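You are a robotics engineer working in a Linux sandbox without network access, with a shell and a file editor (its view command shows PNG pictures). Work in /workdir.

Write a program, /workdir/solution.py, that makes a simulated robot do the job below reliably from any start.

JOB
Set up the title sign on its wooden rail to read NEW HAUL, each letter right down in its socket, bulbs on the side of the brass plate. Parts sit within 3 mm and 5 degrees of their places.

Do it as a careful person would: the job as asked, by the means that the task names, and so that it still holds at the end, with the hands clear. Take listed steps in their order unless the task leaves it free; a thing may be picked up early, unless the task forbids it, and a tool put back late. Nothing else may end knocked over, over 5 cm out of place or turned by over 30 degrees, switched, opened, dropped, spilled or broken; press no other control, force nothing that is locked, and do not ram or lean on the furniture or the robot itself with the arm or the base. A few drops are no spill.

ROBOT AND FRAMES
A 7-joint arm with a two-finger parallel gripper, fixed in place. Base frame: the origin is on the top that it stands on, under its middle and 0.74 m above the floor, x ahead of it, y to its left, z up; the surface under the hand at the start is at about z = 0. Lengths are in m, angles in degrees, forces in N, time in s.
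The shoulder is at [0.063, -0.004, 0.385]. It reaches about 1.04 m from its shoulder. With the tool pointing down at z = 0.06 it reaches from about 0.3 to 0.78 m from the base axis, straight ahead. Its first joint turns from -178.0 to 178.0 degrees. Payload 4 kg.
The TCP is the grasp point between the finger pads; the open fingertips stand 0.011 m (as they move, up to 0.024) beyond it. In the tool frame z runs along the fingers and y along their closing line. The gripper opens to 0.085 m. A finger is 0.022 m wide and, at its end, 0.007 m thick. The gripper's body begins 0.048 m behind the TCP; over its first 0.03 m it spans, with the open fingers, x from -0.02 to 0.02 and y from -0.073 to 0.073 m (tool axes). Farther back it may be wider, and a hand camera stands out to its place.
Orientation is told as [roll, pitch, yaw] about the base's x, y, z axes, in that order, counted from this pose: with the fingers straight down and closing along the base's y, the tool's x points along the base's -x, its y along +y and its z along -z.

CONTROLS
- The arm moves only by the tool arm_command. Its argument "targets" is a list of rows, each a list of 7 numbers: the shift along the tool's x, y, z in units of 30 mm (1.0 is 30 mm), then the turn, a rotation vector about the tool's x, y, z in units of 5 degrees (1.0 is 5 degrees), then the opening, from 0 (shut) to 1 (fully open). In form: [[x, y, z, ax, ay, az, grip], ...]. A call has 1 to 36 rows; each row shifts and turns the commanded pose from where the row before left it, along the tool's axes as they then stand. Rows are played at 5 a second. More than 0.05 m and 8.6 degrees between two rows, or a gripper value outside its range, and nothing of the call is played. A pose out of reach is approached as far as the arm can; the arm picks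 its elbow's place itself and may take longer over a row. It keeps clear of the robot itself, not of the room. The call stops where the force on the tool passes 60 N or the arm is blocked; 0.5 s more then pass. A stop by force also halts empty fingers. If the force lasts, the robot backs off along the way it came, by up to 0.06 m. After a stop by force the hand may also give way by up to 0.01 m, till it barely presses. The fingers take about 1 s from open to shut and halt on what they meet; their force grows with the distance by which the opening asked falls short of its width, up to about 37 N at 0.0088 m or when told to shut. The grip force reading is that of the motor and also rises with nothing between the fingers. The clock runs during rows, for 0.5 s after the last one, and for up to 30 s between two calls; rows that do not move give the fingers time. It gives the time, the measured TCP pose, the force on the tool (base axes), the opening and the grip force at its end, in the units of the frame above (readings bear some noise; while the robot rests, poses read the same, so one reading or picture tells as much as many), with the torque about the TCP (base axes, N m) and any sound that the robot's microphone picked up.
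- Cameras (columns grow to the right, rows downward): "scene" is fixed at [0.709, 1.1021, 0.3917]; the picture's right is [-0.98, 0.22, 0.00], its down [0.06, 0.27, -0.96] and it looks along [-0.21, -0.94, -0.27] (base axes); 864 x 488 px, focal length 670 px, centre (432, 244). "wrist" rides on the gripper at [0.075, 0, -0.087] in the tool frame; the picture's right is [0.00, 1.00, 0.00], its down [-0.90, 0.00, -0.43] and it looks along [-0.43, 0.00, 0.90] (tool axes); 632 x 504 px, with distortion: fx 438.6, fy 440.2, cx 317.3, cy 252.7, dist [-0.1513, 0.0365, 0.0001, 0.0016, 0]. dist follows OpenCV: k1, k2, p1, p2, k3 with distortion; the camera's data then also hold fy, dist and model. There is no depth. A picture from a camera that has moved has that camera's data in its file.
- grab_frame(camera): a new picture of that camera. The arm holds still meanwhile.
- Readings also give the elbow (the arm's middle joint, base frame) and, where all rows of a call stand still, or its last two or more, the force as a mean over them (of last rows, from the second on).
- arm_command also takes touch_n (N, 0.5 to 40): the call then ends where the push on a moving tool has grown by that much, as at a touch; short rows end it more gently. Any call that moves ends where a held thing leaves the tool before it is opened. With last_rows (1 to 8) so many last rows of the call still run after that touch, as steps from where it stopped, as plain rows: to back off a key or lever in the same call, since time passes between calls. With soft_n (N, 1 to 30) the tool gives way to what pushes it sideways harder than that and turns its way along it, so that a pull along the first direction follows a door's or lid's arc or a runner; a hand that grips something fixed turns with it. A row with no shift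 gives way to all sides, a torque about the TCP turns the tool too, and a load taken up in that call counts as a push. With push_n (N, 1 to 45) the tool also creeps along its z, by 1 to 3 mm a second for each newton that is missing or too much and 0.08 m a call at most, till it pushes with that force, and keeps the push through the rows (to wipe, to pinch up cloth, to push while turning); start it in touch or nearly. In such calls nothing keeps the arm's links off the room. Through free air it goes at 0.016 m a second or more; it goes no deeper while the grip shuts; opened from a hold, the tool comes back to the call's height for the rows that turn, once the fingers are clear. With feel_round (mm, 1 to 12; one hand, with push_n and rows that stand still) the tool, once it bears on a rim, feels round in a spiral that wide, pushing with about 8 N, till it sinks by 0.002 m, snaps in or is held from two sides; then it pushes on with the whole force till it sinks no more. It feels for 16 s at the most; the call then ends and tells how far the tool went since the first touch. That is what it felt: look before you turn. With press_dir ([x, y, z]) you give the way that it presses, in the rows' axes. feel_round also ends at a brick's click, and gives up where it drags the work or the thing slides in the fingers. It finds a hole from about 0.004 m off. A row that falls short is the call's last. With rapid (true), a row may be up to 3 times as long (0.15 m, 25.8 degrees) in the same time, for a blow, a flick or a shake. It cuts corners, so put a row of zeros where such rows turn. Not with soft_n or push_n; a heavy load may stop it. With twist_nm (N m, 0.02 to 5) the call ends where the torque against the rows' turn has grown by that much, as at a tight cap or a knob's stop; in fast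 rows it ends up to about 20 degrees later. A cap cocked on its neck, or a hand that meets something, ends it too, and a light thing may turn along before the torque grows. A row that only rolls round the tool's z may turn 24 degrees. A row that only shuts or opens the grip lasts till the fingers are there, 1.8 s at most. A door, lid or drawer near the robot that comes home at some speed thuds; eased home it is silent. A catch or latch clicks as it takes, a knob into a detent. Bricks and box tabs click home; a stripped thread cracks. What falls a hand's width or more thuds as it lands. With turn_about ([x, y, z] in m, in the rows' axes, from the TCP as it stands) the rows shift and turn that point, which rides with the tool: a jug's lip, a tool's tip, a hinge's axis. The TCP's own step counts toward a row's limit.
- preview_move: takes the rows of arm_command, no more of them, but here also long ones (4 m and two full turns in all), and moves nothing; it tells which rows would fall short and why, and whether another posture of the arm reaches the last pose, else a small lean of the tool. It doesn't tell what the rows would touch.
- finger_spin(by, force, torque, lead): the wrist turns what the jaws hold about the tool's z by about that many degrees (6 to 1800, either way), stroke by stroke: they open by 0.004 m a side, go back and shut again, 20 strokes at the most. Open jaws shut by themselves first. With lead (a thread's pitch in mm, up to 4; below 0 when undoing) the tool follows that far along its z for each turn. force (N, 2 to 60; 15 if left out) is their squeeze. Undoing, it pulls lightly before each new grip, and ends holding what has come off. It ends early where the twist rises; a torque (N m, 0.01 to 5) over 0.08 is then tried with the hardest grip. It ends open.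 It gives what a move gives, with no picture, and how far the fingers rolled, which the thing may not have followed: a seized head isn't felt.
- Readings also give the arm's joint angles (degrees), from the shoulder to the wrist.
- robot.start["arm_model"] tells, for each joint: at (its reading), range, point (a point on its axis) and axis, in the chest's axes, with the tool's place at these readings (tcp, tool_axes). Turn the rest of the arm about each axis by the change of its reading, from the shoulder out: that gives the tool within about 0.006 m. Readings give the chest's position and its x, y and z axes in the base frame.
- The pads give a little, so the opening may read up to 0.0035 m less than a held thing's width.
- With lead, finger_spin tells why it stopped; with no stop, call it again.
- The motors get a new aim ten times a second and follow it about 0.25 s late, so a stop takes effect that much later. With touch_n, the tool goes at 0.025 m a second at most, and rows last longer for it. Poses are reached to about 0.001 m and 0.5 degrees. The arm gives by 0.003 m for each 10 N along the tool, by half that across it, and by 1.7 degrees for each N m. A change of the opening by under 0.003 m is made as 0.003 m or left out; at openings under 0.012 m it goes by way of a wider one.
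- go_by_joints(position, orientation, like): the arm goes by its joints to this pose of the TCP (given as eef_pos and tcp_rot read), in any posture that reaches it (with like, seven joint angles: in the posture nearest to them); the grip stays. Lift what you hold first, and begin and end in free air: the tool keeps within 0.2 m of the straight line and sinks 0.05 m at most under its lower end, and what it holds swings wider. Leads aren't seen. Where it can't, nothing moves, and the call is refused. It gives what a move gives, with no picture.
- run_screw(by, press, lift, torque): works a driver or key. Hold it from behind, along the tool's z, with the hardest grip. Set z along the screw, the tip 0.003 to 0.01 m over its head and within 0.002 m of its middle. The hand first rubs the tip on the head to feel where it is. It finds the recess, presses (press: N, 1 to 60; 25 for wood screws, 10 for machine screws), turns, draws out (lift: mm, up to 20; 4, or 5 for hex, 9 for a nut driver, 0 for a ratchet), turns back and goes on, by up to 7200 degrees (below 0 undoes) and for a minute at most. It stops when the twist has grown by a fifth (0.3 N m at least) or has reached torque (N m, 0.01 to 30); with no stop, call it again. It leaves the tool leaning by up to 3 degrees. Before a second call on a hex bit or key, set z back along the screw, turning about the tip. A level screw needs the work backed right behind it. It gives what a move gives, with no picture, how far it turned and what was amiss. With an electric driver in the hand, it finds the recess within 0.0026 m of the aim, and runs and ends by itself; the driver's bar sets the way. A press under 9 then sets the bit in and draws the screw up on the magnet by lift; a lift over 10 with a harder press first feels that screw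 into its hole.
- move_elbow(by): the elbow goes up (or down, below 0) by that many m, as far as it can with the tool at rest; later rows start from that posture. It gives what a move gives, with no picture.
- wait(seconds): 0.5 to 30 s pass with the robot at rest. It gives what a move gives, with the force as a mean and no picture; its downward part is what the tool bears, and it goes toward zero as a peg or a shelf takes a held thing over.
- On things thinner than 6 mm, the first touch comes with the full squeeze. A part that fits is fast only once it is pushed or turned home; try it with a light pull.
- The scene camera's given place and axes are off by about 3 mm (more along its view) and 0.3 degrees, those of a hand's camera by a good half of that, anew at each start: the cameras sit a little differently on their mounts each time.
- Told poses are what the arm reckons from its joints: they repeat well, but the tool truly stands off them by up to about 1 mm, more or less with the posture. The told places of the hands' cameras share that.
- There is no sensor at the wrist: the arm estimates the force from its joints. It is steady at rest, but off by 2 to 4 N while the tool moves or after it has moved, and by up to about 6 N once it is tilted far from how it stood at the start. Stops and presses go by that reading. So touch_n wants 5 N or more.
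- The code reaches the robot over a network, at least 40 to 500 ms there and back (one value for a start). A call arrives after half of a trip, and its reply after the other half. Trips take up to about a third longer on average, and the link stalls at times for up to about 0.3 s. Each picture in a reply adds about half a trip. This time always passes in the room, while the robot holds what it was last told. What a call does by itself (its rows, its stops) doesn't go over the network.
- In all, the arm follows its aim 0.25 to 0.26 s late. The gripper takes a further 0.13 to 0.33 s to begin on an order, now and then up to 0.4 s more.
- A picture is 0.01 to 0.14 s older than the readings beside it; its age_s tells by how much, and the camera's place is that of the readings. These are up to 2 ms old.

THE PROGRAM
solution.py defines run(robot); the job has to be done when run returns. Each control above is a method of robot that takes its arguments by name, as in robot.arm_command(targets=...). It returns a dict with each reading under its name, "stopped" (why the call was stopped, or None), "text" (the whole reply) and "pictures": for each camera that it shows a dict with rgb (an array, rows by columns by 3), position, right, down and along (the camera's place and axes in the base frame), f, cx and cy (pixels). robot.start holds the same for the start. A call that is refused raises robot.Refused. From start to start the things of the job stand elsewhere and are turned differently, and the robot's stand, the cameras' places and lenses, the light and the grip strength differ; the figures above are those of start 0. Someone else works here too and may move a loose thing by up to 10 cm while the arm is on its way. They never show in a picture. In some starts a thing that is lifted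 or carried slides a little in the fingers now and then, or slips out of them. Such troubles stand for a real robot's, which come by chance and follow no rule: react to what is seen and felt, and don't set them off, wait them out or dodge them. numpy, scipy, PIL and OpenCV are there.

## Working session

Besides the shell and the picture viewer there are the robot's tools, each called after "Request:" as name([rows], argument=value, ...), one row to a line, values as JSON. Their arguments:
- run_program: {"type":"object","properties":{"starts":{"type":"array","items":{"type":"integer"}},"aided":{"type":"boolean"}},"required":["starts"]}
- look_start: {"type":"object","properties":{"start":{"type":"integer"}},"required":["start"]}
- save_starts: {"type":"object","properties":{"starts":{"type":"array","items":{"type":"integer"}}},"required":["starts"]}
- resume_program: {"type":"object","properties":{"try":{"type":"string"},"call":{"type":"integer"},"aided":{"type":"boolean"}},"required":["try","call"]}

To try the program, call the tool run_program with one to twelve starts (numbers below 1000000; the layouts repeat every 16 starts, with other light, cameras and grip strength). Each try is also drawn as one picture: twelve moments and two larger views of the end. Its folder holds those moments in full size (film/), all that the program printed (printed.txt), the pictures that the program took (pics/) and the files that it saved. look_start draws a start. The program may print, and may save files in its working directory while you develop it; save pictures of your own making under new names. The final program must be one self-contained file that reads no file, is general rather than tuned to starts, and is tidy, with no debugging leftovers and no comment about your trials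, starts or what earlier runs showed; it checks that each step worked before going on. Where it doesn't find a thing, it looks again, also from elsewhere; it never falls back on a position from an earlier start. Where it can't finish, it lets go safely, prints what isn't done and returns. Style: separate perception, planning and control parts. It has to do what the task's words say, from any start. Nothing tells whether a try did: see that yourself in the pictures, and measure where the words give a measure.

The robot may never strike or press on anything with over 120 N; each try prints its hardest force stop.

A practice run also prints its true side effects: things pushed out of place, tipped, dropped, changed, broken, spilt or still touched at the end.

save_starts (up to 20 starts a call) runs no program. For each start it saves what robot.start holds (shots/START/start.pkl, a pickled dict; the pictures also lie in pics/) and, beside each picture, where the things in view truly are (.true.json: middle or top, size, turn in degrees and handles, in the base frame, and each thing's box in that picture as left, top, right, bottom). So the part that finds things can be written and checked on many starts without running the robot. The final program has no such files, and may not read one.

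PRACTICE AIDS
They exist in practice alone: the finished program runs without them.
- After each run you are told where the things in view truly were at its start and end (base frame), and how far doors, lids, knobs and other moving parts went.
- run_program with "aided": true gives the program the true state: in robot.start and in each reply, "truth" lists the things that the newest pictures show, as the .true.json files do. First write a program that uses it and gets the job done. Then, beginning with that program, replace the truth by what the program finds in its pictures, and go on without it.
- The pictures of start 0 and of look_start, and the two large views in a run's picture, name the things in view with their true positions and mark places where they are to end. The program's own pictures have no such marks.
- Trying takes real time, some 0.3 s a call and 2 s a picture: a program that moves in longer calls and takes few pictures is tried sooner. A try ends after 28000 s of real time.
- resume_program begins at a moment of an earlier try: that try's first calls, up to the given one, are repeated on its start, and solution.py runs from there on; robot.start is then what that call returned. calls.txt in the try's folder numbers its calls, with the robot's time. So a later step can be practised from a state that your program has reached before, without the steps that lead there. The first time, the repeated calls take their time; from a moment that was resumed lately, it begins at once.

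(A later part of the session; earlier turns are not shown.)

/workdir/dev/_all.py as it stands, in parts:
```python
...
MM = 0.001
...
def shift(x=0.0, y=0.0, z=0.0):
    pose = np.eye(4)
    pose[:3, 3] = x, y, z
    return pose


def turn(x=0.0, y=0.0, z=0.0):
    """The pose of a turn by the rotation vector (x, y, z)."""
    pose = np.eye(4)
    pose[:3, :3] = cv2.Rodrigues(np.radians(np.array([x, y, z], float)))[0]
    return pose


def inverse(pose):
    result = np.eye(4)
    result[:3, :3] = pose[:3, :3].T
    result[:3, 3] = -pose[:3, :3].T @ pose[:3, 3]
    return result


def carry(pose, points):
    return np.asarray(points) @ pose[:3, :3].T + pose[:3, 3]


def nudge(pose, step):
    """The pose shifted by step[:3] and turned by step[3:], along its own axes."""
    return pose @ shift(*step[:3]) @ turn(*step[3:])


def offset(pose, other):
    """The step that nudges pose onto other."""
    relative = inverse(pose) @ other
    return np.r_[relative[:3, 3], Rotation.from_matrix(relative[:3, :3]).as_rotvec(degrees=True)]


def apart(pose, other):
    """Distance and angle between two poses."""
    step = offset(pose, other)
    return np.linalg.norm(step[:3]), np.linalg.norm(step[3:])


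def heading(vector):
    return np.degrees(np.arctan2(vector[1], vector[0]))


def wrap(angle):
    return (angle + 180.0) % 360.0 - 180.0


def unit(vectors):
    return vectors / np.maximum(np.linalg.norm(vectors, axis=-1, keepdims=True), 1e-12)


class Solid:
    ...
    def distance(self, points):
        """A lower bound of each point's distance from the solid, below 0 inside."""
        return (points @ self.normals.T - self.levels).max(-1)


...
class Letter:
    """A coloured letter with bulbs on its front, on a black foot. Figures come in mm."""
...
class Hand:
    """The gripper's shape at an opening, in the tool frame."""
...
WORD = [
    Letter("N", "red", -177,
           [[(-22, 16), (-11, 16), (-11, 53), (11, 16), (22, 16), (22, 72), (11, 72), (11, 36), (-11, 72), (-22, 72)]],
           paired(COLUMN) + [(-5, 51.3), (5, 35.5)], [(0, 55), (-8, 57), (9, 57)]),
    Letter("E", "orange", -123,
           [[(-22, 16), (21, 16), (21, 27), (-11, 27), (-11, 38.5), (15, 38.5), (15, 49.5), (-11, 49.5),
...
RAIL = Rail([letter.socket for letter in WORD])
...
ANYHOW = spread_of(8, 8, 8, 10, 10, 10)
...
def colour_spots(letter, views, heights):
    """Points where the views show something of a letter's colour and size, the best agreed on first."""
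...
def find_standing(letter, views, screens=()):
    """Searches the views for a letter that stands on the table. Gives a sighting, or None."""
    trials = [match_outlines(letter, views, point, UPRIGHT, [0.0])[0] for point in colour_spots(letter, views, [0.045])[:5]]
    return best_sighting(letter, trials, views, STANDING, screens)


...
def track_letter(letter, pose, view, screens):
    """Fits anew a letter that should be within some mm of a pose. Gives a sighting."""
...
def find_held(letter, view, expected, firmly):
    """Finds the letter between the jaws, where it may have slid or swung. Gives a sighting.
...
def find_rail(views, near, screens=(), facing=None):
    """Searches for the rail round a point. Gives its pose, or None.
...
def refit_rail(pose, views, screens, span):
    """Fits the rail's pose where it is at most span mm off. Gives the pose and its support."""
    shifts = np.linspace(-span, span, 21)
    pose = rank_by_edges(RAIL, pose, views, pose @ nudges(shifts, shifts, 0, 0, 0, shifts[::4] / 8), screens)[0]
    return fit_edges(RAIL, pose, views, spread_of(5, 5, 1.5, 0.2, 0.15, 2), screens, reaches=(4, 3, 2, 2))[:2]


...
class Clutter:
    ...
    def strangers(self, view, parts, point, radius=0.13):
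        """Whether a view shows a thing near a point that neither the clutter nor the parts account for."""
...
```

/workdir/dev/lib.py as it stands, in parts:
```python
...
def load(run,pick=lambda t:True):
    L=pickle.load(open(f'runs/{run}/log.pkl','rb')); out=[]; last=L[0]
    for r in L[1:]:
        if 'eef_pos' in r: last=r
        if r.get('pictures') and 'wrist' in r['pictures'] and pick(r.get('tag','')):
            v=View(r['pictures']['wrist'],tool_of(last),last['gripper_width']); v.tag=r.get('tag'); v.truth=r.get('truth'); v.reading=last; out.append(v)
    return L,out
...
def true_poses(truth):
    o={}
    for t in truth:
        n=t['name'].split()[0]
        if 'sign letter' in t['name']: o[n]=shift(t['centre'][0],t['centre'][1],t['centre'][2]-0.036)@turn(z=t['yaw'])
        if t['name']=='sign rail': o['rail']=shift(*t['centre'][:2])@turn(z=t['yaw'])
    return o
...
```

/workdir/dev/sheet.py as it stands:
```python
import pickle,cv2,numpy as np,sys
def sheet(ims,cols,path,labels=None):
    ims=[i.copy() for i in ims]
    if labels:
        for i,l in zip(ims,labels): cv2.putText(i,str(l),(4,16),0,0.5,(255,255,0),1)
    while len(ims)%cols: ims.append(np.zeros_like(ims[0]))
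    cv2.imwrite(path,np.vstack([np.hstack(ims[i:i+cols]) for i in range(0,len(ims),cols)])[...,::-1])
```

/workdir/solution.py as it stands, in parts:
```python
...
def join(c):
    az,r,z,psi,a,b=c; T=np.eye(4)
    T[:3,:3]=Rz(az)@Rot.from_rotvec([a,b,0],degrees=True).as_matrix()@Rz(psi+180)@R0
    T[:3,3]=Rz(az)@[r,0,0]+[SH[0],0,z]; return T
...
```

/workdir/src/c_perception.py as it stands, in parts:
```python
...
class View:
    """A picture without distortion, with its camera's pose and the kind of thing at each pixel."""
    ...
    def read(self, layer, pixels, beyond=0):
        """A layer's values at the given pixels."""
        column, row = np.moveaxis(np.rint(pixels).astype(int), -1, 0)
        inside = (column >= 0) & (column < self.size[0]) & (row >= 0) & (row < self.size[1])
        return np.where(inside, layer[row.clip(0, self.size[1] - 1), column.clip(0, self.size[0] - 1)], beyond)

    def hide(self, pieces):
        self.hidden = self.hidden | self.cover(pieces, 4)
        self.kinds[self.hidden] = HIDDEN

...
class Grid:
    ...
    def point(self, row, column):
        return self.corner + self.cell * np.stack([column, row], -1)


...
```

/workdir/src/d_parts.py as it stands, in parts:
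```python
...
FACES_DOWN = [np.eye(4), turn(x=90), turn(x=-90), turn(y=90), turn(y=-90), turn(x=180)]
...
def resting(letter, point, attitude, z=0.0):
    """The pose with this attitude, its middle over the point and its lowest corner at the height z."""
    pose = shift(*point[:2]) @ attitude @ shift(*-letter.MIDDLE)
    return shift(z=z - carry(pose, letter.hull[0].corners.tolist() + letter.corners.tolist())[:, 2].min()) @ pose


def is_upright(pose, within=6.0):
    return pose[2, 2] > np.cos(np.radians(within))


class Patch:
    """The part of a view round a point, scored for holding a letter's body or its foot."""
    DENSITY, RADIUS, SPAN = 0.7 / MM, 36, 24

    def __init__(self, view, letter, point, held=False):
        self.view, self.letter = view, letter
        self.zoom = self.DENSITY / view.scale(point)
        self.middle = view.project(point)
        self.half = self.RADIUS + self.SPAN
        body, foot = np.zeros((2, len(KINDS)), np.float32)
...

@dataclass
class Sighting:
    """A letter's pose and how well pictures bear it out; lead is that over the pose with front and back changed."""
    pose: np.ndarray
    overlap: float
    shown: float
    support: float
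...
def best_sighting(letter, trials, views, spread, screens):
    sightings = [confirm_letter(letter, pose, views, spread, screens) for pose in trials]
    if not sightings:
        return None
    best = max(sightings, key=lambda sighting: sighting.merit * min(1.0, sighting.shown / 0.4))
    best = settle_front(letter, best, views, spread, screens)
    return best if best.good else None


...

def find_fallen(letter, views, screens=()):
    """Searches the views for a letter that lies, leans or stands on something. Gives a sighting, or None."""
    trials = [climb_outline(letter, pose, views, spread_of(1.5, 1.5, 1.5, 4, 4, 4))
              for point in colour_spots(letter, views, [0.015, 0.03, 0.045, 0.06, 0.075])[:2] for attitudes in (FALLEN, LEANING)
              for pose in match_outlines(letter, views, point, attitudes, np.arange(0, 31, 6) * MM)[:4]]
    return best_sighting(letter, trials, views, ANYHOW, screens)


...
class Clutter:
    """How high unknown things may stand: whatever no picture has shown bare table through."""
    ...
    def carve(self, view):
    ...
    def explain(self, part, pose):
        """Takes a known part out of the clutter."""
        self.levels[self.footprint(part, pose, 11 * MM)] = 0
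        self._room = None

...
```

```bash
cd /workdir && python - <<'E'
p='src/d_parts.py'; s=open(p).read()
s=s.replace('''class Patch:
''','''def grounded(pose):
    """A measured pose set level on the table, if the part stands there."""
    if is_upright(pose, 4) and abs(pose[2, 3]) < 7 * MM:
        return shift(*pose[:2, 3]) @ turn(z=heading(pose[:3, 0]))
    return pose


class Patch:
''')
s=s.replace('''    return best if best.good else None
''','''    return best if best.good and best.bulbs > -3 else None
''')
s=s.replace('''def find_fallen(''','''def find_at_socket(letter, seat, views, screens):
    """Looks for a letter in its socket or caught on the rim. Gives a sighting, or None."""
    return best_sighting(letter, [seat @ shift(z=z * MM) for z in (0, 4, 8, 12)], views, ANYHOW * 0.4, screens)


def find_fallen(''')
s+='''


class Bench:
    """What the pictures have told: the poses of the rail and the letters, and the clutter."""

    def __init__(self, centre):
        self.poses, self.clutter = {}, Clutter(centre)

    def parts(self, without=None):
        return [(part, pose) for part, pose in self.poses.items() if part is not without]

    def note(self, part, pose):
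        self.poses[part] = pose
        self.clutter.explain(part, pose)

    def note_rail(self, pose):
        """The letters that sit in the rail go with it."""
        riders = [letter for letter in WORD if self.is_seated(letter)]
        self.note(RAIL, grounded(pose))
        for letter in riders:
            self.note(letter, self.seat(letter))

    def seat(self, letter):
        return self.poses[RAIL] @ letter.seat

    def is_seated(self, letter):
        return RAIL in self.poses and letter in self.poses and np.allclose(self.poses[letter], self.seat(letter))

    def gaps(self, points, without=None):
        """The least distance of the points from each part."""
        return np.array([min(solid.distance(carry(inverse(pose), points)).min() for solid in part.hull)
                         for part, pose in self.parts(without)])
'''
open(p,'w').write(s)
E
cat > src/e_planning.py <<'E'


# ======================================================================================
# Planning: what the arm can reach and where the hand has room
# ======================================================================================

DOWN = turn(x=180)
SHOULDER = np.array([0.06, 0.0, 0.385])
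UPPER_ARM, FOREARM, WRIST_TO_TCP = 0.4208, 0.3143, 0.3095
LEAST_SPAN, MOST_SPAN = 0.275, 0.718
SAFE_HEIGHT = 0.38


def excess(value, free, worst):
    """0 up to free, rising to 1 at worst."""
    return np.square(np.maximum((value - free) / (worst - free), 0))


def arm_shape(tools):
    """Wrist and elbow, counted from the shoulder, for tool poses with the elbow up."""
    wrist = tools[..., :3, 3] - WRIST_TO_TCP * tools[..., :3, 2] - SHOULDER
    span, along = np.linalg.norm(wrist, axis=-1, keepdims=True), unit(wrist)
    out = (UPPER_ARM ** 2 - FOREARM ** 2 + span ** 2) / (2 * span)
    up = np.sqrt(np.maximum(UPPER_ARM ** 2 - out ** 2, 0))
    return wrist, out * along + up * unit((0, 0, 1) - along * along[..., 2:])


def strain(tools):
    """How awkward tool poses are for the arm; infinite where it can't take them."""
    wrist, elbow = arm_shape(tools)
    span, forearm, fingers = np.linalg.norm(wrist, axis=-1), unit(wrist - elbow), tools[..., :3, 2]
    aside = unit(np.cross((0, 0, 1), wrist))
    bend = np.degrees(np.arccos((forearm * fingers).sum(-1).clip(-1, 1)))
    twist = np.degrees(np.abs(np.arctan2((fingers * aside).sum(-1), (fingers * np.cross(aside, forearm)).sum(-1))))
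    cost = (excess(span, 0.69, MOST_SPAN) + excess(span, 0.33, LEAST_SPAN) + excess(bend, 98, 113)
            + excess(bend, 30, 12) + excess(twist, 40, 80))
    possible = (span > LEAST_SPAN) & (span < MOST_SPAN) & (bend < 113) & (twist < 100) & (fingers[..., 2] < -0.45)
    return np.where(possible, cost, np.inf)


def within_reach(tool):
    """The pose, drawn in or pushed out as far as the arm's span requires."""
    wrist = arm_shape(tool)[0]
    least, most = np.sqrt(np.maximum(np.square([LEAST_SPAN + MM, MOST_SPAN - MM]) - wrist[2] ** 2, 0))
    radius = np.hypot(*wrist[:2])
    return shift(*unit(wrist[:2]) * (np.clip(radius, least, most) - radius)) @ tool


def crowding(bench, points, without=None):
    """How near points of the hand come to other things; infinite where they would touch."""
    gaps, room = bench.gaps(points, without), bench.clutter.room(points).min()
    if points[:, 2].min() < 1.5 * MM or np.any(gaps < 0.5 * MM) or room < -10 * MM:
        return np.inf
    return excess(gaps, 8 * MM, 0).sum() + excess(room, 18 * MM, 0)


def cheapest(floors, surcharge):
    """The index and the sum with the least floors[index] + surcharge(index); surcharges are 0 or more."""
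    best = None, np.inf
    for index in np.argsort(floors):
        if floors[index] >= best[1]:
            break
        best = min(best, (index, floors[index] + surcharge(index)), key=lambda entry: entry[1])
    return best


# ======================================================================================
# Planning: ways through the air and places to look from
# ======================================================================================

def to_polar(tool):
    """Azimuth, radius, height, the hand's spin and its lean, as the arm's joints see them."""
    reach, fingers = tool[:3, 3] - SHOULDER, tool[:3, 2]
    azimuth = heading(reach)
    lean = unit(np.cross((0, 0, -1), fingers)) * np.degrees(np.arccos(np.clip(-fingers[2], -1, 1)))
    spin = heading((turn(*-lean) @ tool)[:3, 0]) - azimuth
    return np.array([azimuth, np.hypot(*reach[:2]), tool[2, 3], wrap(spin), *carry(turn(z=-azimuth), lean)[:2]])


def from_polar(azimuth, radius, height, spin, *lean):
    return shift(*SHOULDER[:2]) @ turn(z=azimuth) @ shift(radius, 0, height) @ turn(*lean) @ turn(z=spin) @ DOWN


def plan_route(bench, start, wrist_angle, goal, shape):
    """Poses from above the start to above the goal, as low as a shape in the tool frame clears everything."""
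    first, last = to_polar(start), to_polar(goal)
    first[3] = wrist_angle + wrap(first[3] - wrist_angle)
    steps = np.linspace(first, last, 3 + int(np.max(np.abs(last - first) / (3, 0.03, 0.03, 6, 6, 6))))
    for level in np.arange(0.1, SAFE_HEIGHT + MM, 0.02):
        steps[:, 2] = np.maximum(steps[:, 2], level)
        route = [within_reach(from_polar(*step)) for step in steps]
        points = np.concatenate([carry(pose, shape) for pose in route])
        points = points[points[:, 2] < SAFE_HEIGHT - 0.05]
        if not len(points) or min(bench.clutter.room(points).min(), points[:, 2].min(), *bench.gaps(points)) > 25 * MM:
            break
    return route


def viewpoint(point, bearing, distance, slant):
    """The tool pose from which the hand's camera faces a point."""
    axes = turn(z=bearing) @ turn(y=slant - Hand.CAMERA_SLANT) @ DOWN
    eye = point + carry(turn(z=bearing) @ turn(y=slant), (0, 0, distance))
    return within_reach(shift(*eye - carry(axes, Hand.CAMERA)) @ axes)


def survey_poses(centre, wrist_angle):
    """Three high viewpoints round a point, the nearest for the wrist first."""
    bearings = heading(centre - SHOULDER) + np.array([125, 0, -125]) * np.copysign(1, wrist_angle)
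    return [viewpoint(np.r_[centre[:2], 0.035], bearing, 0.5, 22) for bearing in bearings]


def close_poses(bench, point, bearings, shape, slant=35):
    """Near viewpoints at the given bearings; steeper or farther off where there is no room."""
    poses = []
    for bearing in bearings:
        choices = [viewpoint(point, bearing, distance, slant * part) for distance in (0.32, 0.38, 0.45) for part in (1, 0.7, 0.4)]
        poses += [pose for pose in choices if strain(pose) < 2 and bench.clutter.room(carry(pose, shape)).min() > 25 * MM][:1]
    return poses


# ======================================================================================
# Planning: grasps and where to take a letter
# ======================================================================================

@dataclass
class Grasp:
    """Tool poses in the letter's frame: as the jaws begin to shut, and once they have squared the letter."""
    approach: np.ndarray
    hold: np.ndarray
    width: float
    opening: float
    cost: float


@lru_cache(maxsize=None)
def grasps_of(letter):
    """Pinches by the two faces and, for a letter that has fallen, by the foot's ends or by top and bottom."""
    grasps = []

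    def add(anchor, tilt, spins, backs, width, gaps, cost, rolls=(0,)):
        for spin, back, gap, roll in itertools.product(spins, backs, gaps, rolls):
            hold = shift(*anchor) @ tilt @ DOWN @ turn(z=spin) @ shift(z=-back * MM)
            extra = 0.03 * (back - backs[0]) + 0.1 * abs(roll)
            grasps.append(Grasp(hold @ turn(x=roll), hold, width, width + gap * MM, cost + extra))

    for (rank, (x, z)), pitch in itertools.product(enumerate(letter.grips), np.r_[-30:30:5, 30:330:15]):
        add((x, 0, z), turn(y=pitch), (0, 180), (0, 7, 14), letter.THICKNESS, (22, 13), 0.1 * rank,
            (0, -5, 5, -10, 10, -14, 14) if abs(pitch) <= 30 else (0,))
    for tilt in range(-180, 180, 9):
        add((0, 0, 12 * MM), turn(x=tilt), (-90, 90), (15, 17, 19), letter.FOOT_LENGTH, (20, 13, 8), 0.5)
    for tilt in range(0, 360, 15):
        add((letter.grips[0][0], 0, 36 * MM), turn(z=tilt) @ turn(x=90), (0, 180), (7, 11), letter.HEIGHT, (11,), 1.5)
    return grasps


@lru_cache(maxsize=None)
def hand_shape(opening):
    return Hand(min(opening, Hand.FULL_OPENING)).surface


def release_opening(width):
    return min(width + 12 * MM, Hand.FULL_OPENING)


def parking_poses(bench, letter, attitudes):
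    """Poses for a letter on open table within easy reach."""
    spots = np.array([from_polar(azimuth, radius, 5 * MM, 0)[:3, 3]
                      for azimuth in range(-120, 121, 3) for radius in np.arange(0.34, 0.64, 0.025)])
    rims = spots[:, None] + [carry(turn(z=angle), (radius, 0, 0)) for angle in range(0, 360, 30) for radius in (0.025, 0.05)]
    room = bench.clutter.room(rims).min(1)
    for part, pose in bench.parts(letter):
        room = np.minimum(room, part.hull[-1].distance(carry(inverse(pose), rims)).min(1))
    cost = excess(room, 35 * MM, 15 * MM) + np.linalg.norm(spots - bench.poses[letter][:3, 3], axis=1)
    chosen = []
    for spot in spots[np.argsort(cost)][np.sort(cost) < 3]:
        if len(chosen) < 4 and all(np.linalg.norm(spot - other) > 0.08 for other in chosen):
            chosen.append(spot)
    return [resting(letter, spot, turn(z=yaw) @ attitude) for spot in chosen for yaw in range(0, 360, 30) for attitude in attitudes]


def goal_sets(bench, letter):
    """Where to take a letter, in order of progress: its socket, upright on the table, or lying in the open."""
    yield [bench.seat(letter)]
    yield parking_poses(bench, letter, FACES_DOWN[:1])
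    yield parking_poses(bench, letter, FACES_DOWN[1:5])


def putting_strain(goals, holds, seating):
    """The strain of each hold at each goal. A socket wants a steep hand with its camera over the free sockets."""
    cost = strain(np.array(goals)[None] @ holds[:, None]) + 0.4 * excess(holds[:, None, 2, 2], -1, -0.955).clip(0, 1)
    if seating:
        pitch = np.degrees(np.arccos(np.clip(-holds[:, 2, 2], -1, 1)))
        cost += np.where(pitch < 36, excess(pitch, 0, 24) + 2.5 * (holds[:, 0, 0] < 0), np.inf)[:, None]
    return cost


def best_goal(bench, letter, goals, strains, hold, width):
    shape = hand_shape(release_opening(width))
    return cheapest(strains, lambda index: crowding(bench, carry(goals[index] @ hold, shape), letter))


@dataclass
class Transfer:
    grasp: Grasp = None
    goal: np.ndarray = None
    cost: float = np.inf
    seating: bool = False


def best_transfer(bench, letter, goals, seating, shunned):
    """The cheapest grasp that fits both where the letter is and at one of the goals."""
    pose, grasps = bench.poses[letter], grasps_of(letter)
    picks = pose @ np.array([grasp.approach for grasp in grasps])
    picking = strain(picks) + [grasp.cost for grasp in grasps]
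    for tool in shunned:
        picking += 1.5 * np.exp(-(np.square(picks - tool)[:, :3] / (0.3, 0.3, 0.3, 2e-4)).sum((1, 2)))
    usable = np.flatnonzero(np.isfinite(picking))
    if not len(usable) or not goals:
        return Transfer()
    putting = putting_strain(goals, np.array([grasps[index].hold for index in usable]), seating)
    chosen = {}

    def surcharge(row):
        grasp, tool = grasps[usable[row]], picks[usable[row]]
        cost = crowding(bench, carry(tool, hand_shape(grasp.opening)))
        if cost == np.inf or carry(tool, hand_shape(grasp.width))[:, 2].min() < 1.5 * MM:
            return np.inf
        chosen[row], at_goal = best_goal(bench, letter, goals, putting[row], grasp.hold, grasp.width)
        return cost + at_goal - putting[row].min()

    row, cost = cheapest(picking[usable] + putting.min(1), surcharge)
    return Transfer() if row is None else Transfer(grasps[usable[row]], goals[chosen[row]], cost, seating)


def plan_transfer(bench, letter, shunned):
    """Straight to the socket, or by way of the open table where no good grasp fits at both ends."""
    detour = 1.5
    sets = goal_sets(bench, letter)
    seats = next(sets)
    direct = best_transfer(bench, letter, seats, True, shunned)
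    if direct.cost < detour + 1:
        return direct
    parking = best_transfer(bench, letter, next(sets), False, shunned)
    if parking.grasp is None:
        return direct if direct.grasp else best_transfer(bench, letter, next(sets), False, shunned)
    later = replace(bench, poses={**bench.poses, letter: parking.goal})
    onward = best_transfer(later, letter, seats, True, ())
    return direct if direct.grasp and direct.cost < parking.cost + detour + onward.cost else parking


def plan_put(bench, letter, hold, width, seating):
    """Where a letter can go as it is held. Gives the goal and whether that is the socket, or None."""
    for rank, goals in enumerate(goal_sets(bench, letter)):
        if goals and (rank or seating):
            index, _ = best_goal(bench, letter, goals, putting_strain(goals, hold[None], not rank)[0], hold, width)
            if index is not None:
                return goals[index], not rank
    return None


class Entry:
    """A way into a socket that forgives a millimetre or two, as letter poses counted from the seat.

    The letter is tilted so that one corner of its foot goes in first, well inside the walls. That
    corner is slid into the socket's corner, and the letter is set upright there.
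    """
    ROLL, PITCH, DEPTH = 10.0, 5.0, 3.2 * MM

    def __init__(self, end, side, inset, overshoot):
        signs = np.array([end, side])
        corner = signs * (Letter.FOOT_LENGTH, Letter.FOOT_WIDTH) / 2
        walls = np.array([RAIL.SOCKET_LENGTH, RAIL.SOCKET_WIDTH]) / 2
        angles = np.array([self.PITCH, self.ROLL])

        def corner_at(gap, depth, tilt):
            gaps = gap + self.DEPTH * np.tan(np.radians(angles * tilt))
            return (shift(*signs * (walls - gaps), RAIL.SOCKET_DEPTH - depth) @ turn(x=-side * self.ROLL * tilt)
                    @ turn(y=end * self.PITCH * tilt) @ shift(*-corner))

        self.high, self.low, self.inside = (corner_at(inset, depth, 1) for depth in (-80 * MM, -10 * MM, self.DEPTH))
        self.righting = [corner_at(-overshoot, self.DEPTH, tilt) for tilt in (1, 1, 0.75, 0.5, 0.25, 0)]
        self.centred = shift(z=RAIL.SOCKET_DEPTH - self.DEPTH - MM)


def plan_entry(bench, letter, hold, attempt):
    """The entry by the corner that suits the arm best; each new attempt allows for more error."""
    entries = [Entry(end, side, (2 + 0.7 * attempt) * MM, (0.6 + 0.7 * attempt) * MM) for end in (1, -1) for side in (-1, 1)]
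    tools = np.array([bench.seat(letter) @ entry.inside @ hold for entry in entries])
    floors = np.minimum(strain(tools), 9) + (0, 0.1, 0.6, 0.7)
    shape = hand_shape(letter.THICKNESS)
    return entries[cheapest(floors, lambda index: min(crowding(bench, carry(tools[index], shape), letter), 20))[0]]
E
python - <<'E'
p='/workdir/src/d_parts.py'; s=open(p).read()
s=s.replace('''class Bench:
    """What the pictures have told: the poses of the rail and the letters, and the clutter."""

    def __init__(self, centre):
        self.poses, self.clutter = {}, Clutter(centre)
''','''@dataclass
class Bench:
    """What the pictures have told: the clutter, and the poses of the rail and the letters."""
    clutter: Clutter
    poses: dict = field(default_factory=dict)
''')
open(p,'w').write(s)
E
cat > dev/t13.py <<'E'
from lib import *
def desc(t,b,l):
    if t.grasp is None: return 'NONE'
    g=t.grasp; e=Rotation.from_matrix((g.hold@inverse(DOWN))[:3,:3]).as_rotvec(degrees=True) if g.hold[0,0]>0 else Rotation.from_matrix((g.hold@turn(z=180)@inverse(DOWN))[:3,:3]).as_rotvec(degrees=True)
    return '%s %.1f p%+.0f r%.0f o%.0f%s@%.0f,%.0f'%('seat' if t.seating else 'PARK',t.cost,e[1],apart(g.hold,g.approach)[1],g.opening*1e3,'' if g.hold[0,0]>0 else ' FLIP',g.hold[0,3]*1e3,g.hold[2,3]*1e3)
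def bench_of(s):
    L,V=load(f'009_start{s}'); T={}
    for v in V: T.update(true_poses(v.truth))
    b=Bench(Clutter(T['rail'][:3,3]))
    for v in V: b.clutter.carve(v)
    b.note(RAIL,T['rail'])
    for l in WORD: b.note(l,T[l.colour])
    return b
if __name__=='__main__':
  for s in (0,1,8,9,13,15):
    b=bench_of(s)
    for l in WORD:
        t0=time.time(); t=plan_transfer(b,l,[]); txt=desc(t,b,l)
        tool=b.poses[l]@t.grasp.approach
        if not t.seating:
            b.note(l,t.goal); t=plan_transfer(b,l,[]); txt+=' -> %s '%t.goal[:2,3]+desc(t,b,l)
        b.poses.pop(l); e=plan_entry(b,l,t.grasp.hold,0); shape=np.r_[hand_shape(0.018),carry(inverse(t.grasp.hold),l.corners)]
        r=plan_route(b,shift(z=.035)@tool,to_polar(tool)[3],b.seat(l)@e.high@t.grasp.hold,shape)
        print(s,l.name,txt,'| entry',offset(np.eye(4),e.inside)[3:5].round(),'route z %.2f n %d'%(max(p[2,3] for p in r),len(r)),'%.1fs'%(time.time()-t0))
        b.note(l,b.seat(l))
E
python dev/t13.py
```

```text
0 N seat 1.7 p+20 r0 o40@0,55 | entry [10.  5.] route z 0.20 n 30 0.5s
0 E seat 1.1 p+10 r0 o40@1,64 | entry [10.  5.] route z 0.18 n 8 0.3s
0 W seat 0.3 p+5 r0 o40@1,62 | entry [10.  5.] route z 0.18 n 9 0.3s
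0 H seat 0.0 p+0 r0 o40@-6,55 | entry [10.  5.] route z 0.18 n 22 0.4s
0 A seat 0.9 p-15 r0 o40@6,55 | entry [10.  5.] route z 0.18 n 32 0.4s
0 U seat 0.3 p+0 r0 o40@-12,62 | entry [10.  5.] route z 0.18 n 17 0.3s
0 L seat 0.3 p+0 r0 o40@-12,55 | entry [-10.   5.] route z 0.18 n 41 0.4s
1 N seat 0.5 p+10 r0 o40@0,55 | entry [10.  5.] route z 0.17 n 28 0.2s
1 E seat 0.0 p+5 r0 o40@0,57 | entry [10.  5.] route z 0.18 n 23 0.2s
1 W seat 0.3 p+0 r0 o40@0,55 | entry [10.  5.] route z 0.18 n 45 0.3s
1 H seat 0.6 p+0 r0 o40@-6,69 | entry [-10.   5.] route z 0.20 n 8 0.2s
1 A seat 3.1 p-10 r14 o40@-8,69 | entry [10.  5.] route z 0.20 n 40 0.7s
1 U seat 0.3 p-5 r0 o40@-12,55 | entry [-10.   5.] route z 0.18 n 24 0.2s
1 L seat 0.5 p-5 r0 o40@-12,55 | entry [-10.   5.] route z 0.18 n 51 0.3s
8 N seat 1.4 p-5 r0 o40@-1,69 | entry [10.  5.] route z 0.20 n 14 0.2s
8 E seat 0.0 p+0 r0 o40@0,57 | entry [10.  5.] route z 0.18 n 9 0.1s
8 W seat 0.2 p+0 r0 o40@0,62 | entry [10.  5.] route z 0.18 n 17 0.2s
8 H seat 0.0 p+0 r0 o40@-6,55 | entry [-10.   5.] route z 0.18 n 12 0.2s
8 A seat 0.4 p+0 r0 o40@0,55 | entry [-10.   5.] route z 0.18 n 54 0.3s
8 U seat 0.6 p-5 r0 o40@-13,69 | entry [-10.   5.] route z 0.20 n 50 0.3s
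8 L seat 0.5 p-10 r0 o40@-12,55 | entry [-10.   5.] route z 0.18 n 54 0.3s
9 N seat 1.2 p+10 r5 o40@0,55 | entry [10.  5.] route z 0.20 n 46 0.3s
9 E seat 0.0 p+0 r0 o40@0,57 | entry [10.  5.] route z 0.18 n 36 0.2s
9 W seat 0.4 p+0 r0 o40@9,57 | entry [10.  5.] route z 0.18 n 45 0.3s
9 H seat 1.0 p+5 r0 o40@12,64 | entry [-10.   5.] route z 0.24 n 30 0.4s
9 A seat 1.7 p-10 r10 o40@0,55 | entry [10.  5.] route z 0.18 n 36 0.3s
9 U seat 0.3 p+0 r0 o40@-12,55 | entry [-10.   5.] route z 0.18 n 50 0.3s
9 L seat 0.3 p-5 r0 o40@-12,55 | entry [-10.   5.] route z 0.18 n 13 0.2s
13 N seat 1.1 p-5 r0 o40@-1,69 | entry [10.  5.] route z 0.18 n 12 0.2s
13 E seat 0.5 p+0 r0 o40@0,71 | entry [10.  5.] route z 0.20 n 44 0.3s
13 W seat 0.5 p+0 r0 o40@0,55 | entry [10.  5.] route z 0.18 n 7 0.2s
13 H seat 0.2 p+0 r0 o40@-6,55 | entry [10.  5.] route z 0.22 n 40 0.3s
13 A seat 0.1 p-5 r0 o40@0,55 | entry [-10.   5.] route z 0.18 n 10 0.2s
13 U seat 1.1 p+0 r5 o40@-12,62 | entry [-10.   5.] route z 0.20 n 46 0.3s
13 L seat 0.5 p-10 r0 o40@-12,55 | entry [-10.   5.] route z 0.18 n 14 0.2s
15 N seat 1.4 p+10 r0 o40@2,69 | entry [10.  5.] route z 0.20 n 38 0.4s
15 E seat 0.4 p+0 r0 o40@0,57 | entry [10.  5.] route z 0.18 n 5 0.2s
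15 W seat 0.2 p+0 r0 o40@9,57 | entry [10.  5.] route z 0.18 n 21 0.2s
15 H seat 0.0 p+0 r0 o40@-6,55 | entry [10.  5.] route z 0.20 n 45 0.3s
15 A seat 2.6 p-5 r10 o40@-1,69 | entry [10.  5.] route z 0.20 n 14 0.7s
15 U seat 0.2 p-5 r0 o40@12,55 | entry [-10.   5.] route z 0.18 n 12 0.2s
15 L seat 0.6 p+0 r0 o40@-12,62 | entry [-10.   5.] route z 0.20 n 32 0.3s
```

```bash
cd /workdir && sed -i 's/extra = 0.03 \* (back - backs\[0\]) + 0.1 \* abs(roll)/extra = 0.005 * (back - backs[0]) ** 2 + 0.1 * abs(roll)/' src/e_planning.py && cat > src/f_control.py <<'E'


# ======================================================================================
# Control
# ======================================================================================

ROW_UNITS = np.array([0.03, 0.03, 0.03, 5, 5, 5])
BRISK, STEADY, SLOW, GENTLE = (45 * MM, 8.0), (30 * MM, 6.0), (8 * MM, 3.0), (2 * MM, 1.5)


class Trouble(Exception):
    """A step didn't go as planned, so what is known of the table may no longer hold."""


def tool_pose(reading):
    pose = shift(*reading["eef_pos"])
    pose[:3, :3] = Rotation.from_euler("xyz", reading["tcp_rot"], degrees=True).as_matrix() @ np.diag([-1.0, 1.0, -1.0])
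    return pose


def in_steps(start, poses, pace):
    """The poses, with more between them so that no step exceeds the pace (m and degrees a row)."""
    steps = []
    for pose in poses:
        whole = offset(start, pose)
        count = max(1, int(np.ceil(max(np.divide(apart(start, pose), pace)))))
        steps += [nudge(start, whole * (number + 1) / count) for number in range(count)]
        start = pose
    return steps


class Arm:
    """The robot's controls in terms of tool poses. A move that fails raises Trouble."""

    def __init__(self, robot):
        self.robot, self.reading = robot, robot.start
        self.grip, self.held_width = min(1.0, self.opening / Hand.FULL_OPENING), None

    @property
    def tool(self):
        return tool_pose(self.reading)

    @property
    def opening(self):
        return self.reading["gripper_width"]

    @property
    def wrist_angle(self):
        return self.reading["joint angles"][-1]

    @property
    def holding(self):
        return self.held_width is not None

    def _call(self, control, **arguments):
        try:
            self.reading = control(**arguments)
        except self.robot.Refused as refusal:
            raise Trouble(f"a move was refused ({refusal})") from None
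        if self.holding and self.opening < self.held_width - 6 * MM:
            self.held_width = None
            raise Trouble("it slipped out of the fingers")

    def follow(self, poses, pace, touch=None):
        """Moves through the poses. With touch (N), a push that large ends the move; tells whether one did."""
        poses = in_steps(self.tool, poses, pace)
        options = {"touch_n": touch} if touch else {}
        for first in range(0, len(poses), 32):
            steps = in_steps(self.tool, poses[first:first + 32], BRISK)[:36]
            rows = [[*map(float, offset(a, b) / ROW_UNITS), self.grip] for a, b in zip([self.tool] + steps, steps)]
            self._call(self.robot.arm_command, targets=rows, **options)
            if self.reading["stopped"]:
                if touch:
                    return True
                raise Trouble(self.reading["stopped"])
            if max(np.divide(apart(self.tool, steps[-1]), (25 * MM, 8))) > 1:
                raise Trouble("the arm fell short of a pose")
        return False

    def move(self, pose, pace=STEADY):
        """Moves straight to a pose through free air, and makes up for what the arm falls short by."""
        self.follow([pose], pace)
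        if max(np.divide(apart(self.tool, pose), (0.7 * MM, 0.4))) > 1:
            self.follow([pose], pace)

    def rise(self, height, pace=STEADY):
        self.follow([within_reach(shift(z=height) @ self.tool)], pace)

    def travel(self, route, goal):
        """Goes up to a route, along it and down to the goal."""
        pace = STEADY if self.holding else BRISK
        if route[0][2, 3] > self.tool[2, 3] + 5 * MM:
            self.follow(route[:1], pace)
        sag = (arm_shape(self.tool)[1] + SHOULDER - self.reading["elbow"])[2]
        if sag > 0.06:
            self._call(self.robot.move_elbow, by=float(sag))
        self.follow(route, pace)
        self.move(goal, pace)

    def open(self, width):
        self.grip, self.held_width = float(min(1.0, width / Hand.FULL_OPENING)), None
        self._wait_for_fingers()

    def shut(self, width):
        """Shuts the jaws on a thing of the given width."""
        before, self.grip = self.opening, 0.0
        self._wait_for_fingers()
        if abs(self.opening - width + MM) > 4 * MM:
            found = self.opening
            self.open(before)
            raise Trouble(f"the jaws shut to {found / MM:.0f} mm, not to {width / MM:.0f} mm")
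        self.held_width = width

    def _wait_for_fingers(self):
        self._call(self.robot.arm_command, targets=[[0, 0, 0, 0, 0, 0, self.grip]] * 3)

    def look(self):
        self._call(self.robot.wait, seconds=0.5)
        return View(self.robot.grab_frame(camera="wrist")["pictures"]["wrist"], self.tool, self.opening)

    def look_from_afar(self):
        return View(self.robot.grab_frame(camera="scene")["pictures"]["scene"])
E
cat > src/g_job.py <<'E'


# ======================================================================================
# The job
# ======================================================================================

@dataclass
class Load:
    """The letter in the fingers; hold is the tool's pose in the letter's frame."""
    letter: Letter
    hold: np.ndarray
    seating: bool
    measured: bool = False
    seen: bool = False
    entries: int = 0


class Job:
    ROUNDS, TRIES, ENTRIES = 3, 8, 4

    def __init__(self, robot):
        self.arm = Arm(robot)
        self.start_views = [View(robot.start["pictures"]["scene"]),
                            View(robot.start["pictures"]["wrist"], self.arm.tool, self.arm.opening)]
        self.bench = Bench(Clutter(self.arm.tool[:3, 3]))
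        self.stale, self.shunned, self._load = True, [], None

    @property
    def load(self):
        return self._load if self.arm.holding else None

    # ---- moving and looking ----

    def shape(self):
        """Points on the hand and on what it holds, in the tool frame."""
        points = hand_shape(round(self.arm.opening, 3))
        return np.r_[points, carry(inverse(self.load.hold), self.load.letter.corners)] if self.load else points

    def go(self, goal):
        goal = within_reach(goal)
        self.arm.travel(plan_route(self.bench, self.arm.tool, self.arm.wrist_angle, goal, self.shape()), goal)

    def look(self):
        """Takes a picture, measures in it what the fingers hold, and learns from it where the table is bare."""
        view, load = self.arm.look(), self.load
        if load:
            sighting = find_held(load.letter, view, view.tool @ inverse(load.hold), load.measured)
            load.seen = sighting.good
            if load.seen:
                load.hold, load.measured = inverse(sighting.pose) @ view.tool, True
            view.hide(carry(view.tool @ inverse(load.hold), load.letter.pieces))
        self.bench.clutter.carve(view)
        return view

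    def look_from(self, poses):
        views = []
        for pose in poses:
            self.go(pose)
            views.append(self.look())
        return views

    def look_round(self, point, bearings=(125, 0, -125)):
        bearings = heading(point - SHOULDER) + np.array(bearings) * np.copysign(1, self.arm.wrist_angle)
        return self.look_from(close_poses(self.bench, point, bearings, self.shape()))

    # ---- finding the rail and the letters ----

    def likely_centres(self):
        """Points to survey the table round, the likeliest first."""
        poses = list(self.bench.poses.values())
        if not poses:
            poses = [pose for pose in [find_rail(self.start_views, self.arm.tool[:3, 3])] if pose is not None]
        if not poses:
            sightings = (find_standing(letter, self.start_views[:1]) for letter in WORD)
            poses = [sighting.pose for sighting in sightings if sighting]
        if poses:
            yield np.median([pose[:3, 3] for pose in poses], axis=0)
        for azimuth in heading(self.arm.tool[:3, 3]) + np.array([0, -40, 40, -80, 80]):
            yield carry(turn(z=np.clip(azimuth, -110, 110)), (0.55, 0, 0))

    def survey(self):
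        """Forgets the table and finds the rail, the letters and the clutter anew."""
        facing = self.bench.poses.get(RAIL)
        letters = [letter for letter in WORD if not self.load or letter is not self.load.letter]
        for centre in self.likely_centres():
            views = self.look_from(survey_poses(centre, self.arm.wrist_angle))
            standing = {letter: find_standing(letter, views) for letter in letters}
            screens = [(letter, sighting.pose) for letter, sighting in standing.items() if sighting]
            rail = find_rail(views, centre, screens, facing)
            if rail is not None:
                break
        else:
            raise Trouble("the rail is not to be seen")
        self.bench = Bench(Clutter(rail[:3, 3]))
        for view in views:
            self.bench.clutter.carve(view)
        self.bench.note(RAIL, grounded(rail))
        doubtful = []
        for letter in letters:
            sighting = standing[letter] or find_at_socket(letter, rail @ letter.seat, views, screens + [(RAIL, rail)])
            if not (sighting and self.record(letter, sighting, rail)):
                doubtful.append(letter)
        for letter in doubtful:
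            self.search(letter, views)
        self.stale = False

    def record(self, letter, sighting, rail):
        """Notes where a letter is. Tells whether its front was told from its back beyond doubt."""
        distance, angle = apart(rail @ letter.seat, sighting.pose)
        self.bench.note(letter, self.bench.seat(letter) if distance < 5 * MM and angle < 4 else grounded(sighting.pose))
        return sighting.lead > 6

    def search(self, letter, views):
        """Looks closely for a letter wherever its colour shows, and then all round the rail."""
        rail = self.bench.poses[RAIL]
        points = [carry(self.bench.poses.pop(letter), letter.MIDDLE)] if letter in self.bench.poses else []
        points += colour_spots(letter, views + [self.arm.look_from_afar()], [0.015, 0.045])[:3]
        points += [carry(rail, (x, y, 0.02)) for y in (-0.2, 0.15) for x in (-0.3, 0, 0.3)]
        for point in points:
            close, screens = self.look_round(point), self.bench.parts()
            sightings = [find_standing(letter, close, screens), find_fallen(letter, close, screens),
                         find_at_socket(letter, self.bench.seat(letter), close, screens)] if len(close) > 1 else []
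            if any(sightings):
                self.record(letter, max(filter(None, sightings), key=lambda sighting: sighting.merit), rail)
                return

    def inspect(self):
        """Looks at the sign from the front, and forgets each letter that doesn't sit as it should."""
        rail = self.bench.poses[RAIL]
        front = heading(-rail[:3, 1])
        views = self.look_from([pose for x, aside in ((-0.11, 15), (0.11, -15), (0, 0))
                                for pose in close_poses(self.bench, carry(rail, (x, 0, 0.05)), [front + aside], self.shape(), 50)])
        rail, support = refit_rail(rail, views, self.bench.parts(RAIL), 6)
        if support < 0.5:
            raise Trouble("the rail is no longer where it was")
        self.bench.note_rail(rail)
        for letter in filter(self.bench.is_seated, WORD):
            sighting = find_at_socket(letter, rail @ letter.seat, views, self.bench.parts(letter))
            if sighting:
                self.record(letter, sighting, rail)
            else:
                del self.bench.poses[letter]

    # ---- handling a letter ----

    def pick(self, letter):
        if letter not in self.bench.poses:
            raise Trouble("it is not to be seen")
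        transfer = plan_transfer(self.bench, letter, self.shunned)
        if transfer.grasp is None:
            raise Trouble("the hand has no room to take it")
        grasp = transfer.grasp
        self.go(shift(z=0.1) @ self.bench.poses[letter] @ grasp.approach)
        self.arm.open(grasp.opening)
        for height in (0.05, 0.045):
            view = self.look()
            sighting = track_letter(letter, self.bench.poses[letter], view, self.bench.parts(letter))
            if not sighting.good:
                raise Trouble("it is not where it was")
            self.bench.note(letter, grounded(sighting.pose))
            if self.bench.clutter.strangers(view, self.bench.parts(), sighting.pose[:3, 3]):
                raise Trouble("something near it has moved")
            target = self.bench.poses[letter] @ grasp.approach
            self.arm.move(shift(z=height) @ target)
        self.shunned.append(target)
        if self.arm.follow([target], SLOW, touch=9):
            raise Trouble("the fingers met something on their way down")
        self.arm.move(target, SLOW)
        self.arm.shut(grasp.width)
        hold = inverse(self.bench.poses.pop(letter)) @ self.arm.tool @ inverse(grasp.approach) @ grasp.hold
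        self._load = Load(letter, hold, transfer.seating)
        self.arm.rise(0.04, SLOW)
        self.look()
        self.shunned.pop()

    def put(self):
        """Takes the held letter to its socket, or else sets it down on the open table."""
        load = self.load
        plan = plan_put(self.bench, load.letter, load.hold, self.arm.held_width, load.seating and load.entries < self.ENTRIES)
        if plan is None:
            raise Trouble("there is no room to set it down")
        goal, seating = plan
        if seating:
            self.insert()
        else:
            self.park(goal)

    def park(self, goal):
        load = self.load
        self.go(shift(z=0.05) @ goal @ load.hold)
        if self.bench.clutter.strangers(self.look(), self.bench.parts(), goal[:3, 3], 0.08):
            raise Trouble("the place to set it down is taken")
        self.arm.move(shift(z=8 * MM) @ goal @ load.hold, SLOW)
        self.arm.follow([shift(z=-6 * MM) @ goal @ load.hold], GENTLE, touch=6)
        self.let_go(goal)

    def let_go(self, pose):
        letter = self.load.letter
        self.arm.open(release_opening(self.arm.held_width))
        self.bench.note(letter, pose)
        self.arm.rise(0.06, SLOW)

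    def aim(self):
        """Measures the rail and the held letter in one picture. Gives the seat as that picture has it."""
        view = self.look()
        rail, support = refit_rail(self.bench.poses[RAIL], [view], self.bench.parts(RAIL), 6)
        if support < 0.5:
            raise Trouble("the rail is no longer where it was")
        self.bench.note_rail(rail)
        return rail @ self.load.letter.seat

    def insert(self):
        load, arm = self.load, self.arm
        entry = plan_entry(self.bench, load.letter, load.hold, load.entries)
        load.entries += 1
        self.go(self.bench.seat(load.letter) @ entry.high @ load.hold)
        for _ in range(2):
            seat = self.aim()
            if not load.seen:
                raise Trouble("it can't be made out between the fingers")
            arm.move(seat @ entry.low @ load.hold, SLOW)
        if not arm.follow([seat @ entry.inside @ load.hold], GENTLE, touch=9):
            arm.follow([seat @ pose @ load.hold for pose in (*entry.righting, entry.centred)], GENTLE)
            arm.follow([seat @ shift(z=-5 * MM) @ load.hold], GENTLE, touch=10)
        if offset(seat, arm.tool @ inverse(load.hold))[2] > 4 * MM:
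            print(f"{load.letter.name}: it caught on the socket's rim")
            arm.rise(0.03, SLOW)
            return
        self.let_go(self.bench.seat(load.letter))

    # ---- the whole sign ----

    def set_letter(self, letter):
        for _ in range(self.TRIES):
            try:
                if self.stale:
                    self.survey()
                if self.load:
                    self.put()
                elif not self.bench.is_seated(letter):
                    self.pick(letter)
                    self.put()
                if self.bench.is_seated(letter):
                    return
            except Trouble as trouble:
                print(f"{letter.name}: {trouble}")
                self.stale = True

    def missing(self):
        return [letter.name for letter in WORD if not self.bench.is_seated(letter)]

    def set_up_sign(self):
        for _ in range(self.ROUNDS):
            for letter in WORD:
                self.set_letter(letter)
            try:
                self.inspect()
            except Trouble as trouble:
                print(trouble)
                self.stale = True
            if not self.stale and not self.missing():
                return
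            self.stale = True


def run(robot):
    job = Job(robot)
    job.set_up_sign()
    print("Not done: " + " ".join(job.missing()) if job.missing() else "The sign reads NEW HAUL.")
E
cat > dev/hook.py <<'E'


# ---- development hook: logs every call ----
import pickle, time, traceback, sys
class Spy:
    def __init__(self, robot):
        self.r = robot; self.start = robot.start; self.Refused = robot.Refused; self.log = [robot.start]
    def __getattr__(self, name):
        f = getattr(self.r, name)
        def call(**k):
            r = f(**k)
            fr = sys._getframe(1); names = []
            while fr:
                if fr.f_code.co_name in ('pick', 'park', 'insert', 'survey', 'search', 'inspect', 'aim', 'let_go', 'go', 'move', 'rise', 'open', 'shut'): names.append(fr.f_code.co_name)
                fr = fr.f_back
            r['tag'] = '/'.join(names[::-1]); r['call'] = name; r['args'] = k
            self.log.append(r); return r
        return call
NOTES = []
def note(*a): NOTES.append(' '.join(str(x) for x in a))
def _wrap(name, show):
    f = globals()[name]
    def g(*a, **k):
        r = f(*a, **k)
        note('%3d' % (len(SPY.log) - 1), name, show(r, *a)); return r
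    globals()[name] = g
_U = np.array([1e3, 1e3, 1e3, 1, 1, 1])
def _f(v): return '[' + ' '.join('%.1f' % x for x in v) + ']'
def _s(s): return 'None' if s is None else 'ov %.2f sup %.2f shown %.1f bulbs %.0f lead %.0f at %s' % (s.overlap, s.support, s.shown, s.bulbs, s.lead, _f(offset(np.eye(4), s.pose) * _U))
for _n in ('find_standing', 'find_fallen', 'find_at_socket'): _wrap(_n, lambda r, l, *a: l.name + ' ' + _s(r))
_wrap('track_letter', lambda r, l, p, *a: l.name + ' ' + _s(r) + ' moved ' + _f(offset(p, r.pose) * _U))
_wrap('find_held', lambda r, l, v, p, *a: l.name + ' ov %.2f sup %.2f' % (r.overlap, r.support) + ' moved ' + _f(offset(p, r.pose) * _U))
_wrap('refit_rail', lambda r, p, *a: 'sup %.2f moved ' % r[1] + _f(offset(p, r[0]) * _U))
_wrap('plan_transfer', lambda t, b, l, *a: l.name + (' NONE' if t.grasp is None else ' seat %s cost %.1f hold %s roll %.0f open %.0f' % (t.seating, t.cost, _f(offset(DOWN, t.grasp.hold) * _U), apart(t.grasp.hold, t.grasp.approach)[1], t.grasp.opening * 1e3)))
_print = print
def print(*a):
    note('%3d' % (len(SPY.log) - 1), 'PRINT', *a); _print(len(SPY.log) - 1, *a)
_run = run
def run(robot):
    global SPY
    SPY = Spy(robot)
    try:
        _run(SPY)
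    except Exception:
        _print(traceback.format_exc())
    _print('calls', len(SPY.log), 'clock', [r['clock'] for r in SPY.log if 'clock' in r][-1], 'cpu %.0f' % time.process_time())
    open('notes.txt', 'w').write('\n'.join(NOTES) + '\n')
    pickle.dump(SPY.log, open('log.pkl', 'wb'))
E
cat > dev/build.sh <<'E'
#!/bin/bash
cd /workdir; cat src/*.py "$@" > solution.py; python -c "import solution" && wc -l solution.py
E
chmod +x dev/build.sh; dev/build.sh dev/hook.py
```

```text
1658 solution.py
```

Request:
run_program(starts=[2], aided=true)

```text
start 2: the program ran to its end; ended at 382 s after 195 calls; force stops 0; side effects: sign w is still touched; picture: runs/010_start2/film.png
truly, at the start (base frame, m): sign rail middle [0.528, 0.097, 0.015], turned -136.0 degrees; red sign letter middle [0.288, 0.011, 0.036], turned 23.0 degrees; orange sign letter middle [0.442, 0.253, 0.036], turned -92.0 degrees; yellow sign letter middle [0.582, 0.004, 0.036], turned 157.0 degrees; green sign letter middle [0.445, -0.14, 0.036], turned -125.0 degrees; teal sign letter middle [0.694, 0.146, 0.036], turned -152.0 degrees; blue sign letter middle [0.519, 0.315, 0.036], turned -75.0 degrees; purple sign letter middle [0.345, 0.178, 0.036], turned -73.0 degrees; sign leaflet middle [0.678, -0.112, 0.133], turned -135.0 degrees; grey sign letter middle [0.516, -0.021, 0.036], turned -130.0 degrees; microphone body middle [0.272, -0.195, 0.046], turned -135.0 degrees; pink sign letter middle [0.343, 0.088, 0.036], turned -120.0 degrees; shock mount middle [0.24, -0.071, 0.022], turned -135.0 degrees; microphone leaflet middle [0.338, -0.452, 0.133], turned -135.0 degrees; microphone stem middle [0.159, -0.11, 0.023], turned -135.0 degrees
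truly, at the end (base frame, m): sign rail middle [0.527, 0.097, 0.015], turned -136.0 degrees; red sign letter middle [0.654, 0.22, 0.054], turned -136.0 degrees; orange sign letter middle [0.616, 0.182, 0.054], turned -136.0 degrees; yellow sign letter middle [0.662, 0.129, 0.055], turned 177.0 degrees; green sign letter middle [0.445, -0.14, 0.036], turned -125.0 degrees; teal sign letter middle [0.704, 0.154, 0.036], turned -143.0 degrees; blue sign letter middle [0.519, 0.315, 0.036], turned -75.0 degrees; purple sign letter middle [0.345, 0.178, 0.036], turned -73.0 degrees; grey sign letter middle [0.516, -0.021, 0.036], turned -130.0 degrees; sign leaflet middle [0.678, -0.112, 0.133], turned -135.0 degrees; pink sign letter middle [0.343, 0.088, 0.036], turned -120.0 degrees
truly, parts that move: light switch rocker turns from -7 (shut) to 7 (open) degrees: 7 at the start, 7 to 7 on the way, 7 at the end
120 W: it slipped out of the fingers
Traceback (most recent call last):
  File "solution.py", line 1653, in run
    _run(SPY)
    ~~~~^^^^^
  File "solution.py", line 1609, in run
    job.set_up_sign()
    ~~~~~~~~~~~~~~~^^
  File "solution.py", line 1596, in set_up_sign
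    self.set_letter(letter)
    ~~~~~~~~~~~~~~~^^^^^^^^
  File "solution.py", line 1583, in set_letter
    self.put()
    ~~~~~~~~^^
  File "solution.py", line 1520, in put
    plan = plan_put(self.bench, load.letter, load.hold, self.arm.held_width, load.seating and load.entries < self.ENTRIES)
  File "solution.py", line 1181, in plan_put
    for rank, goals in enumerate(goal_sets(bench, letter)):
                       ~~~~~~~~~^^^^^^^^^^^^^^^^^^^^^^^^^^
  File "solution.py", line 1112, in goal_sets
    yield parking_poses(bench, letter, FACES_DOWN[:1])
          ~~~~~~~~~~~~~^^^^^^^^^^^^^^^^^^^^^^^^^^^^^^^
  File "solution.py", line 1101, in parking_poses
    cost = excess(room, 35 * MM, 15 * MM) + np.linalg.norm(spots - bench.poses[letter][:3, 3], axis=1)
                                                                   ~~~~~~~~~~~^^^^^^^^
KeyError: <<run_path>.Letter object at 0x7f8d1e151bd0>

calls 196 clock 381.8 cpu 79
```

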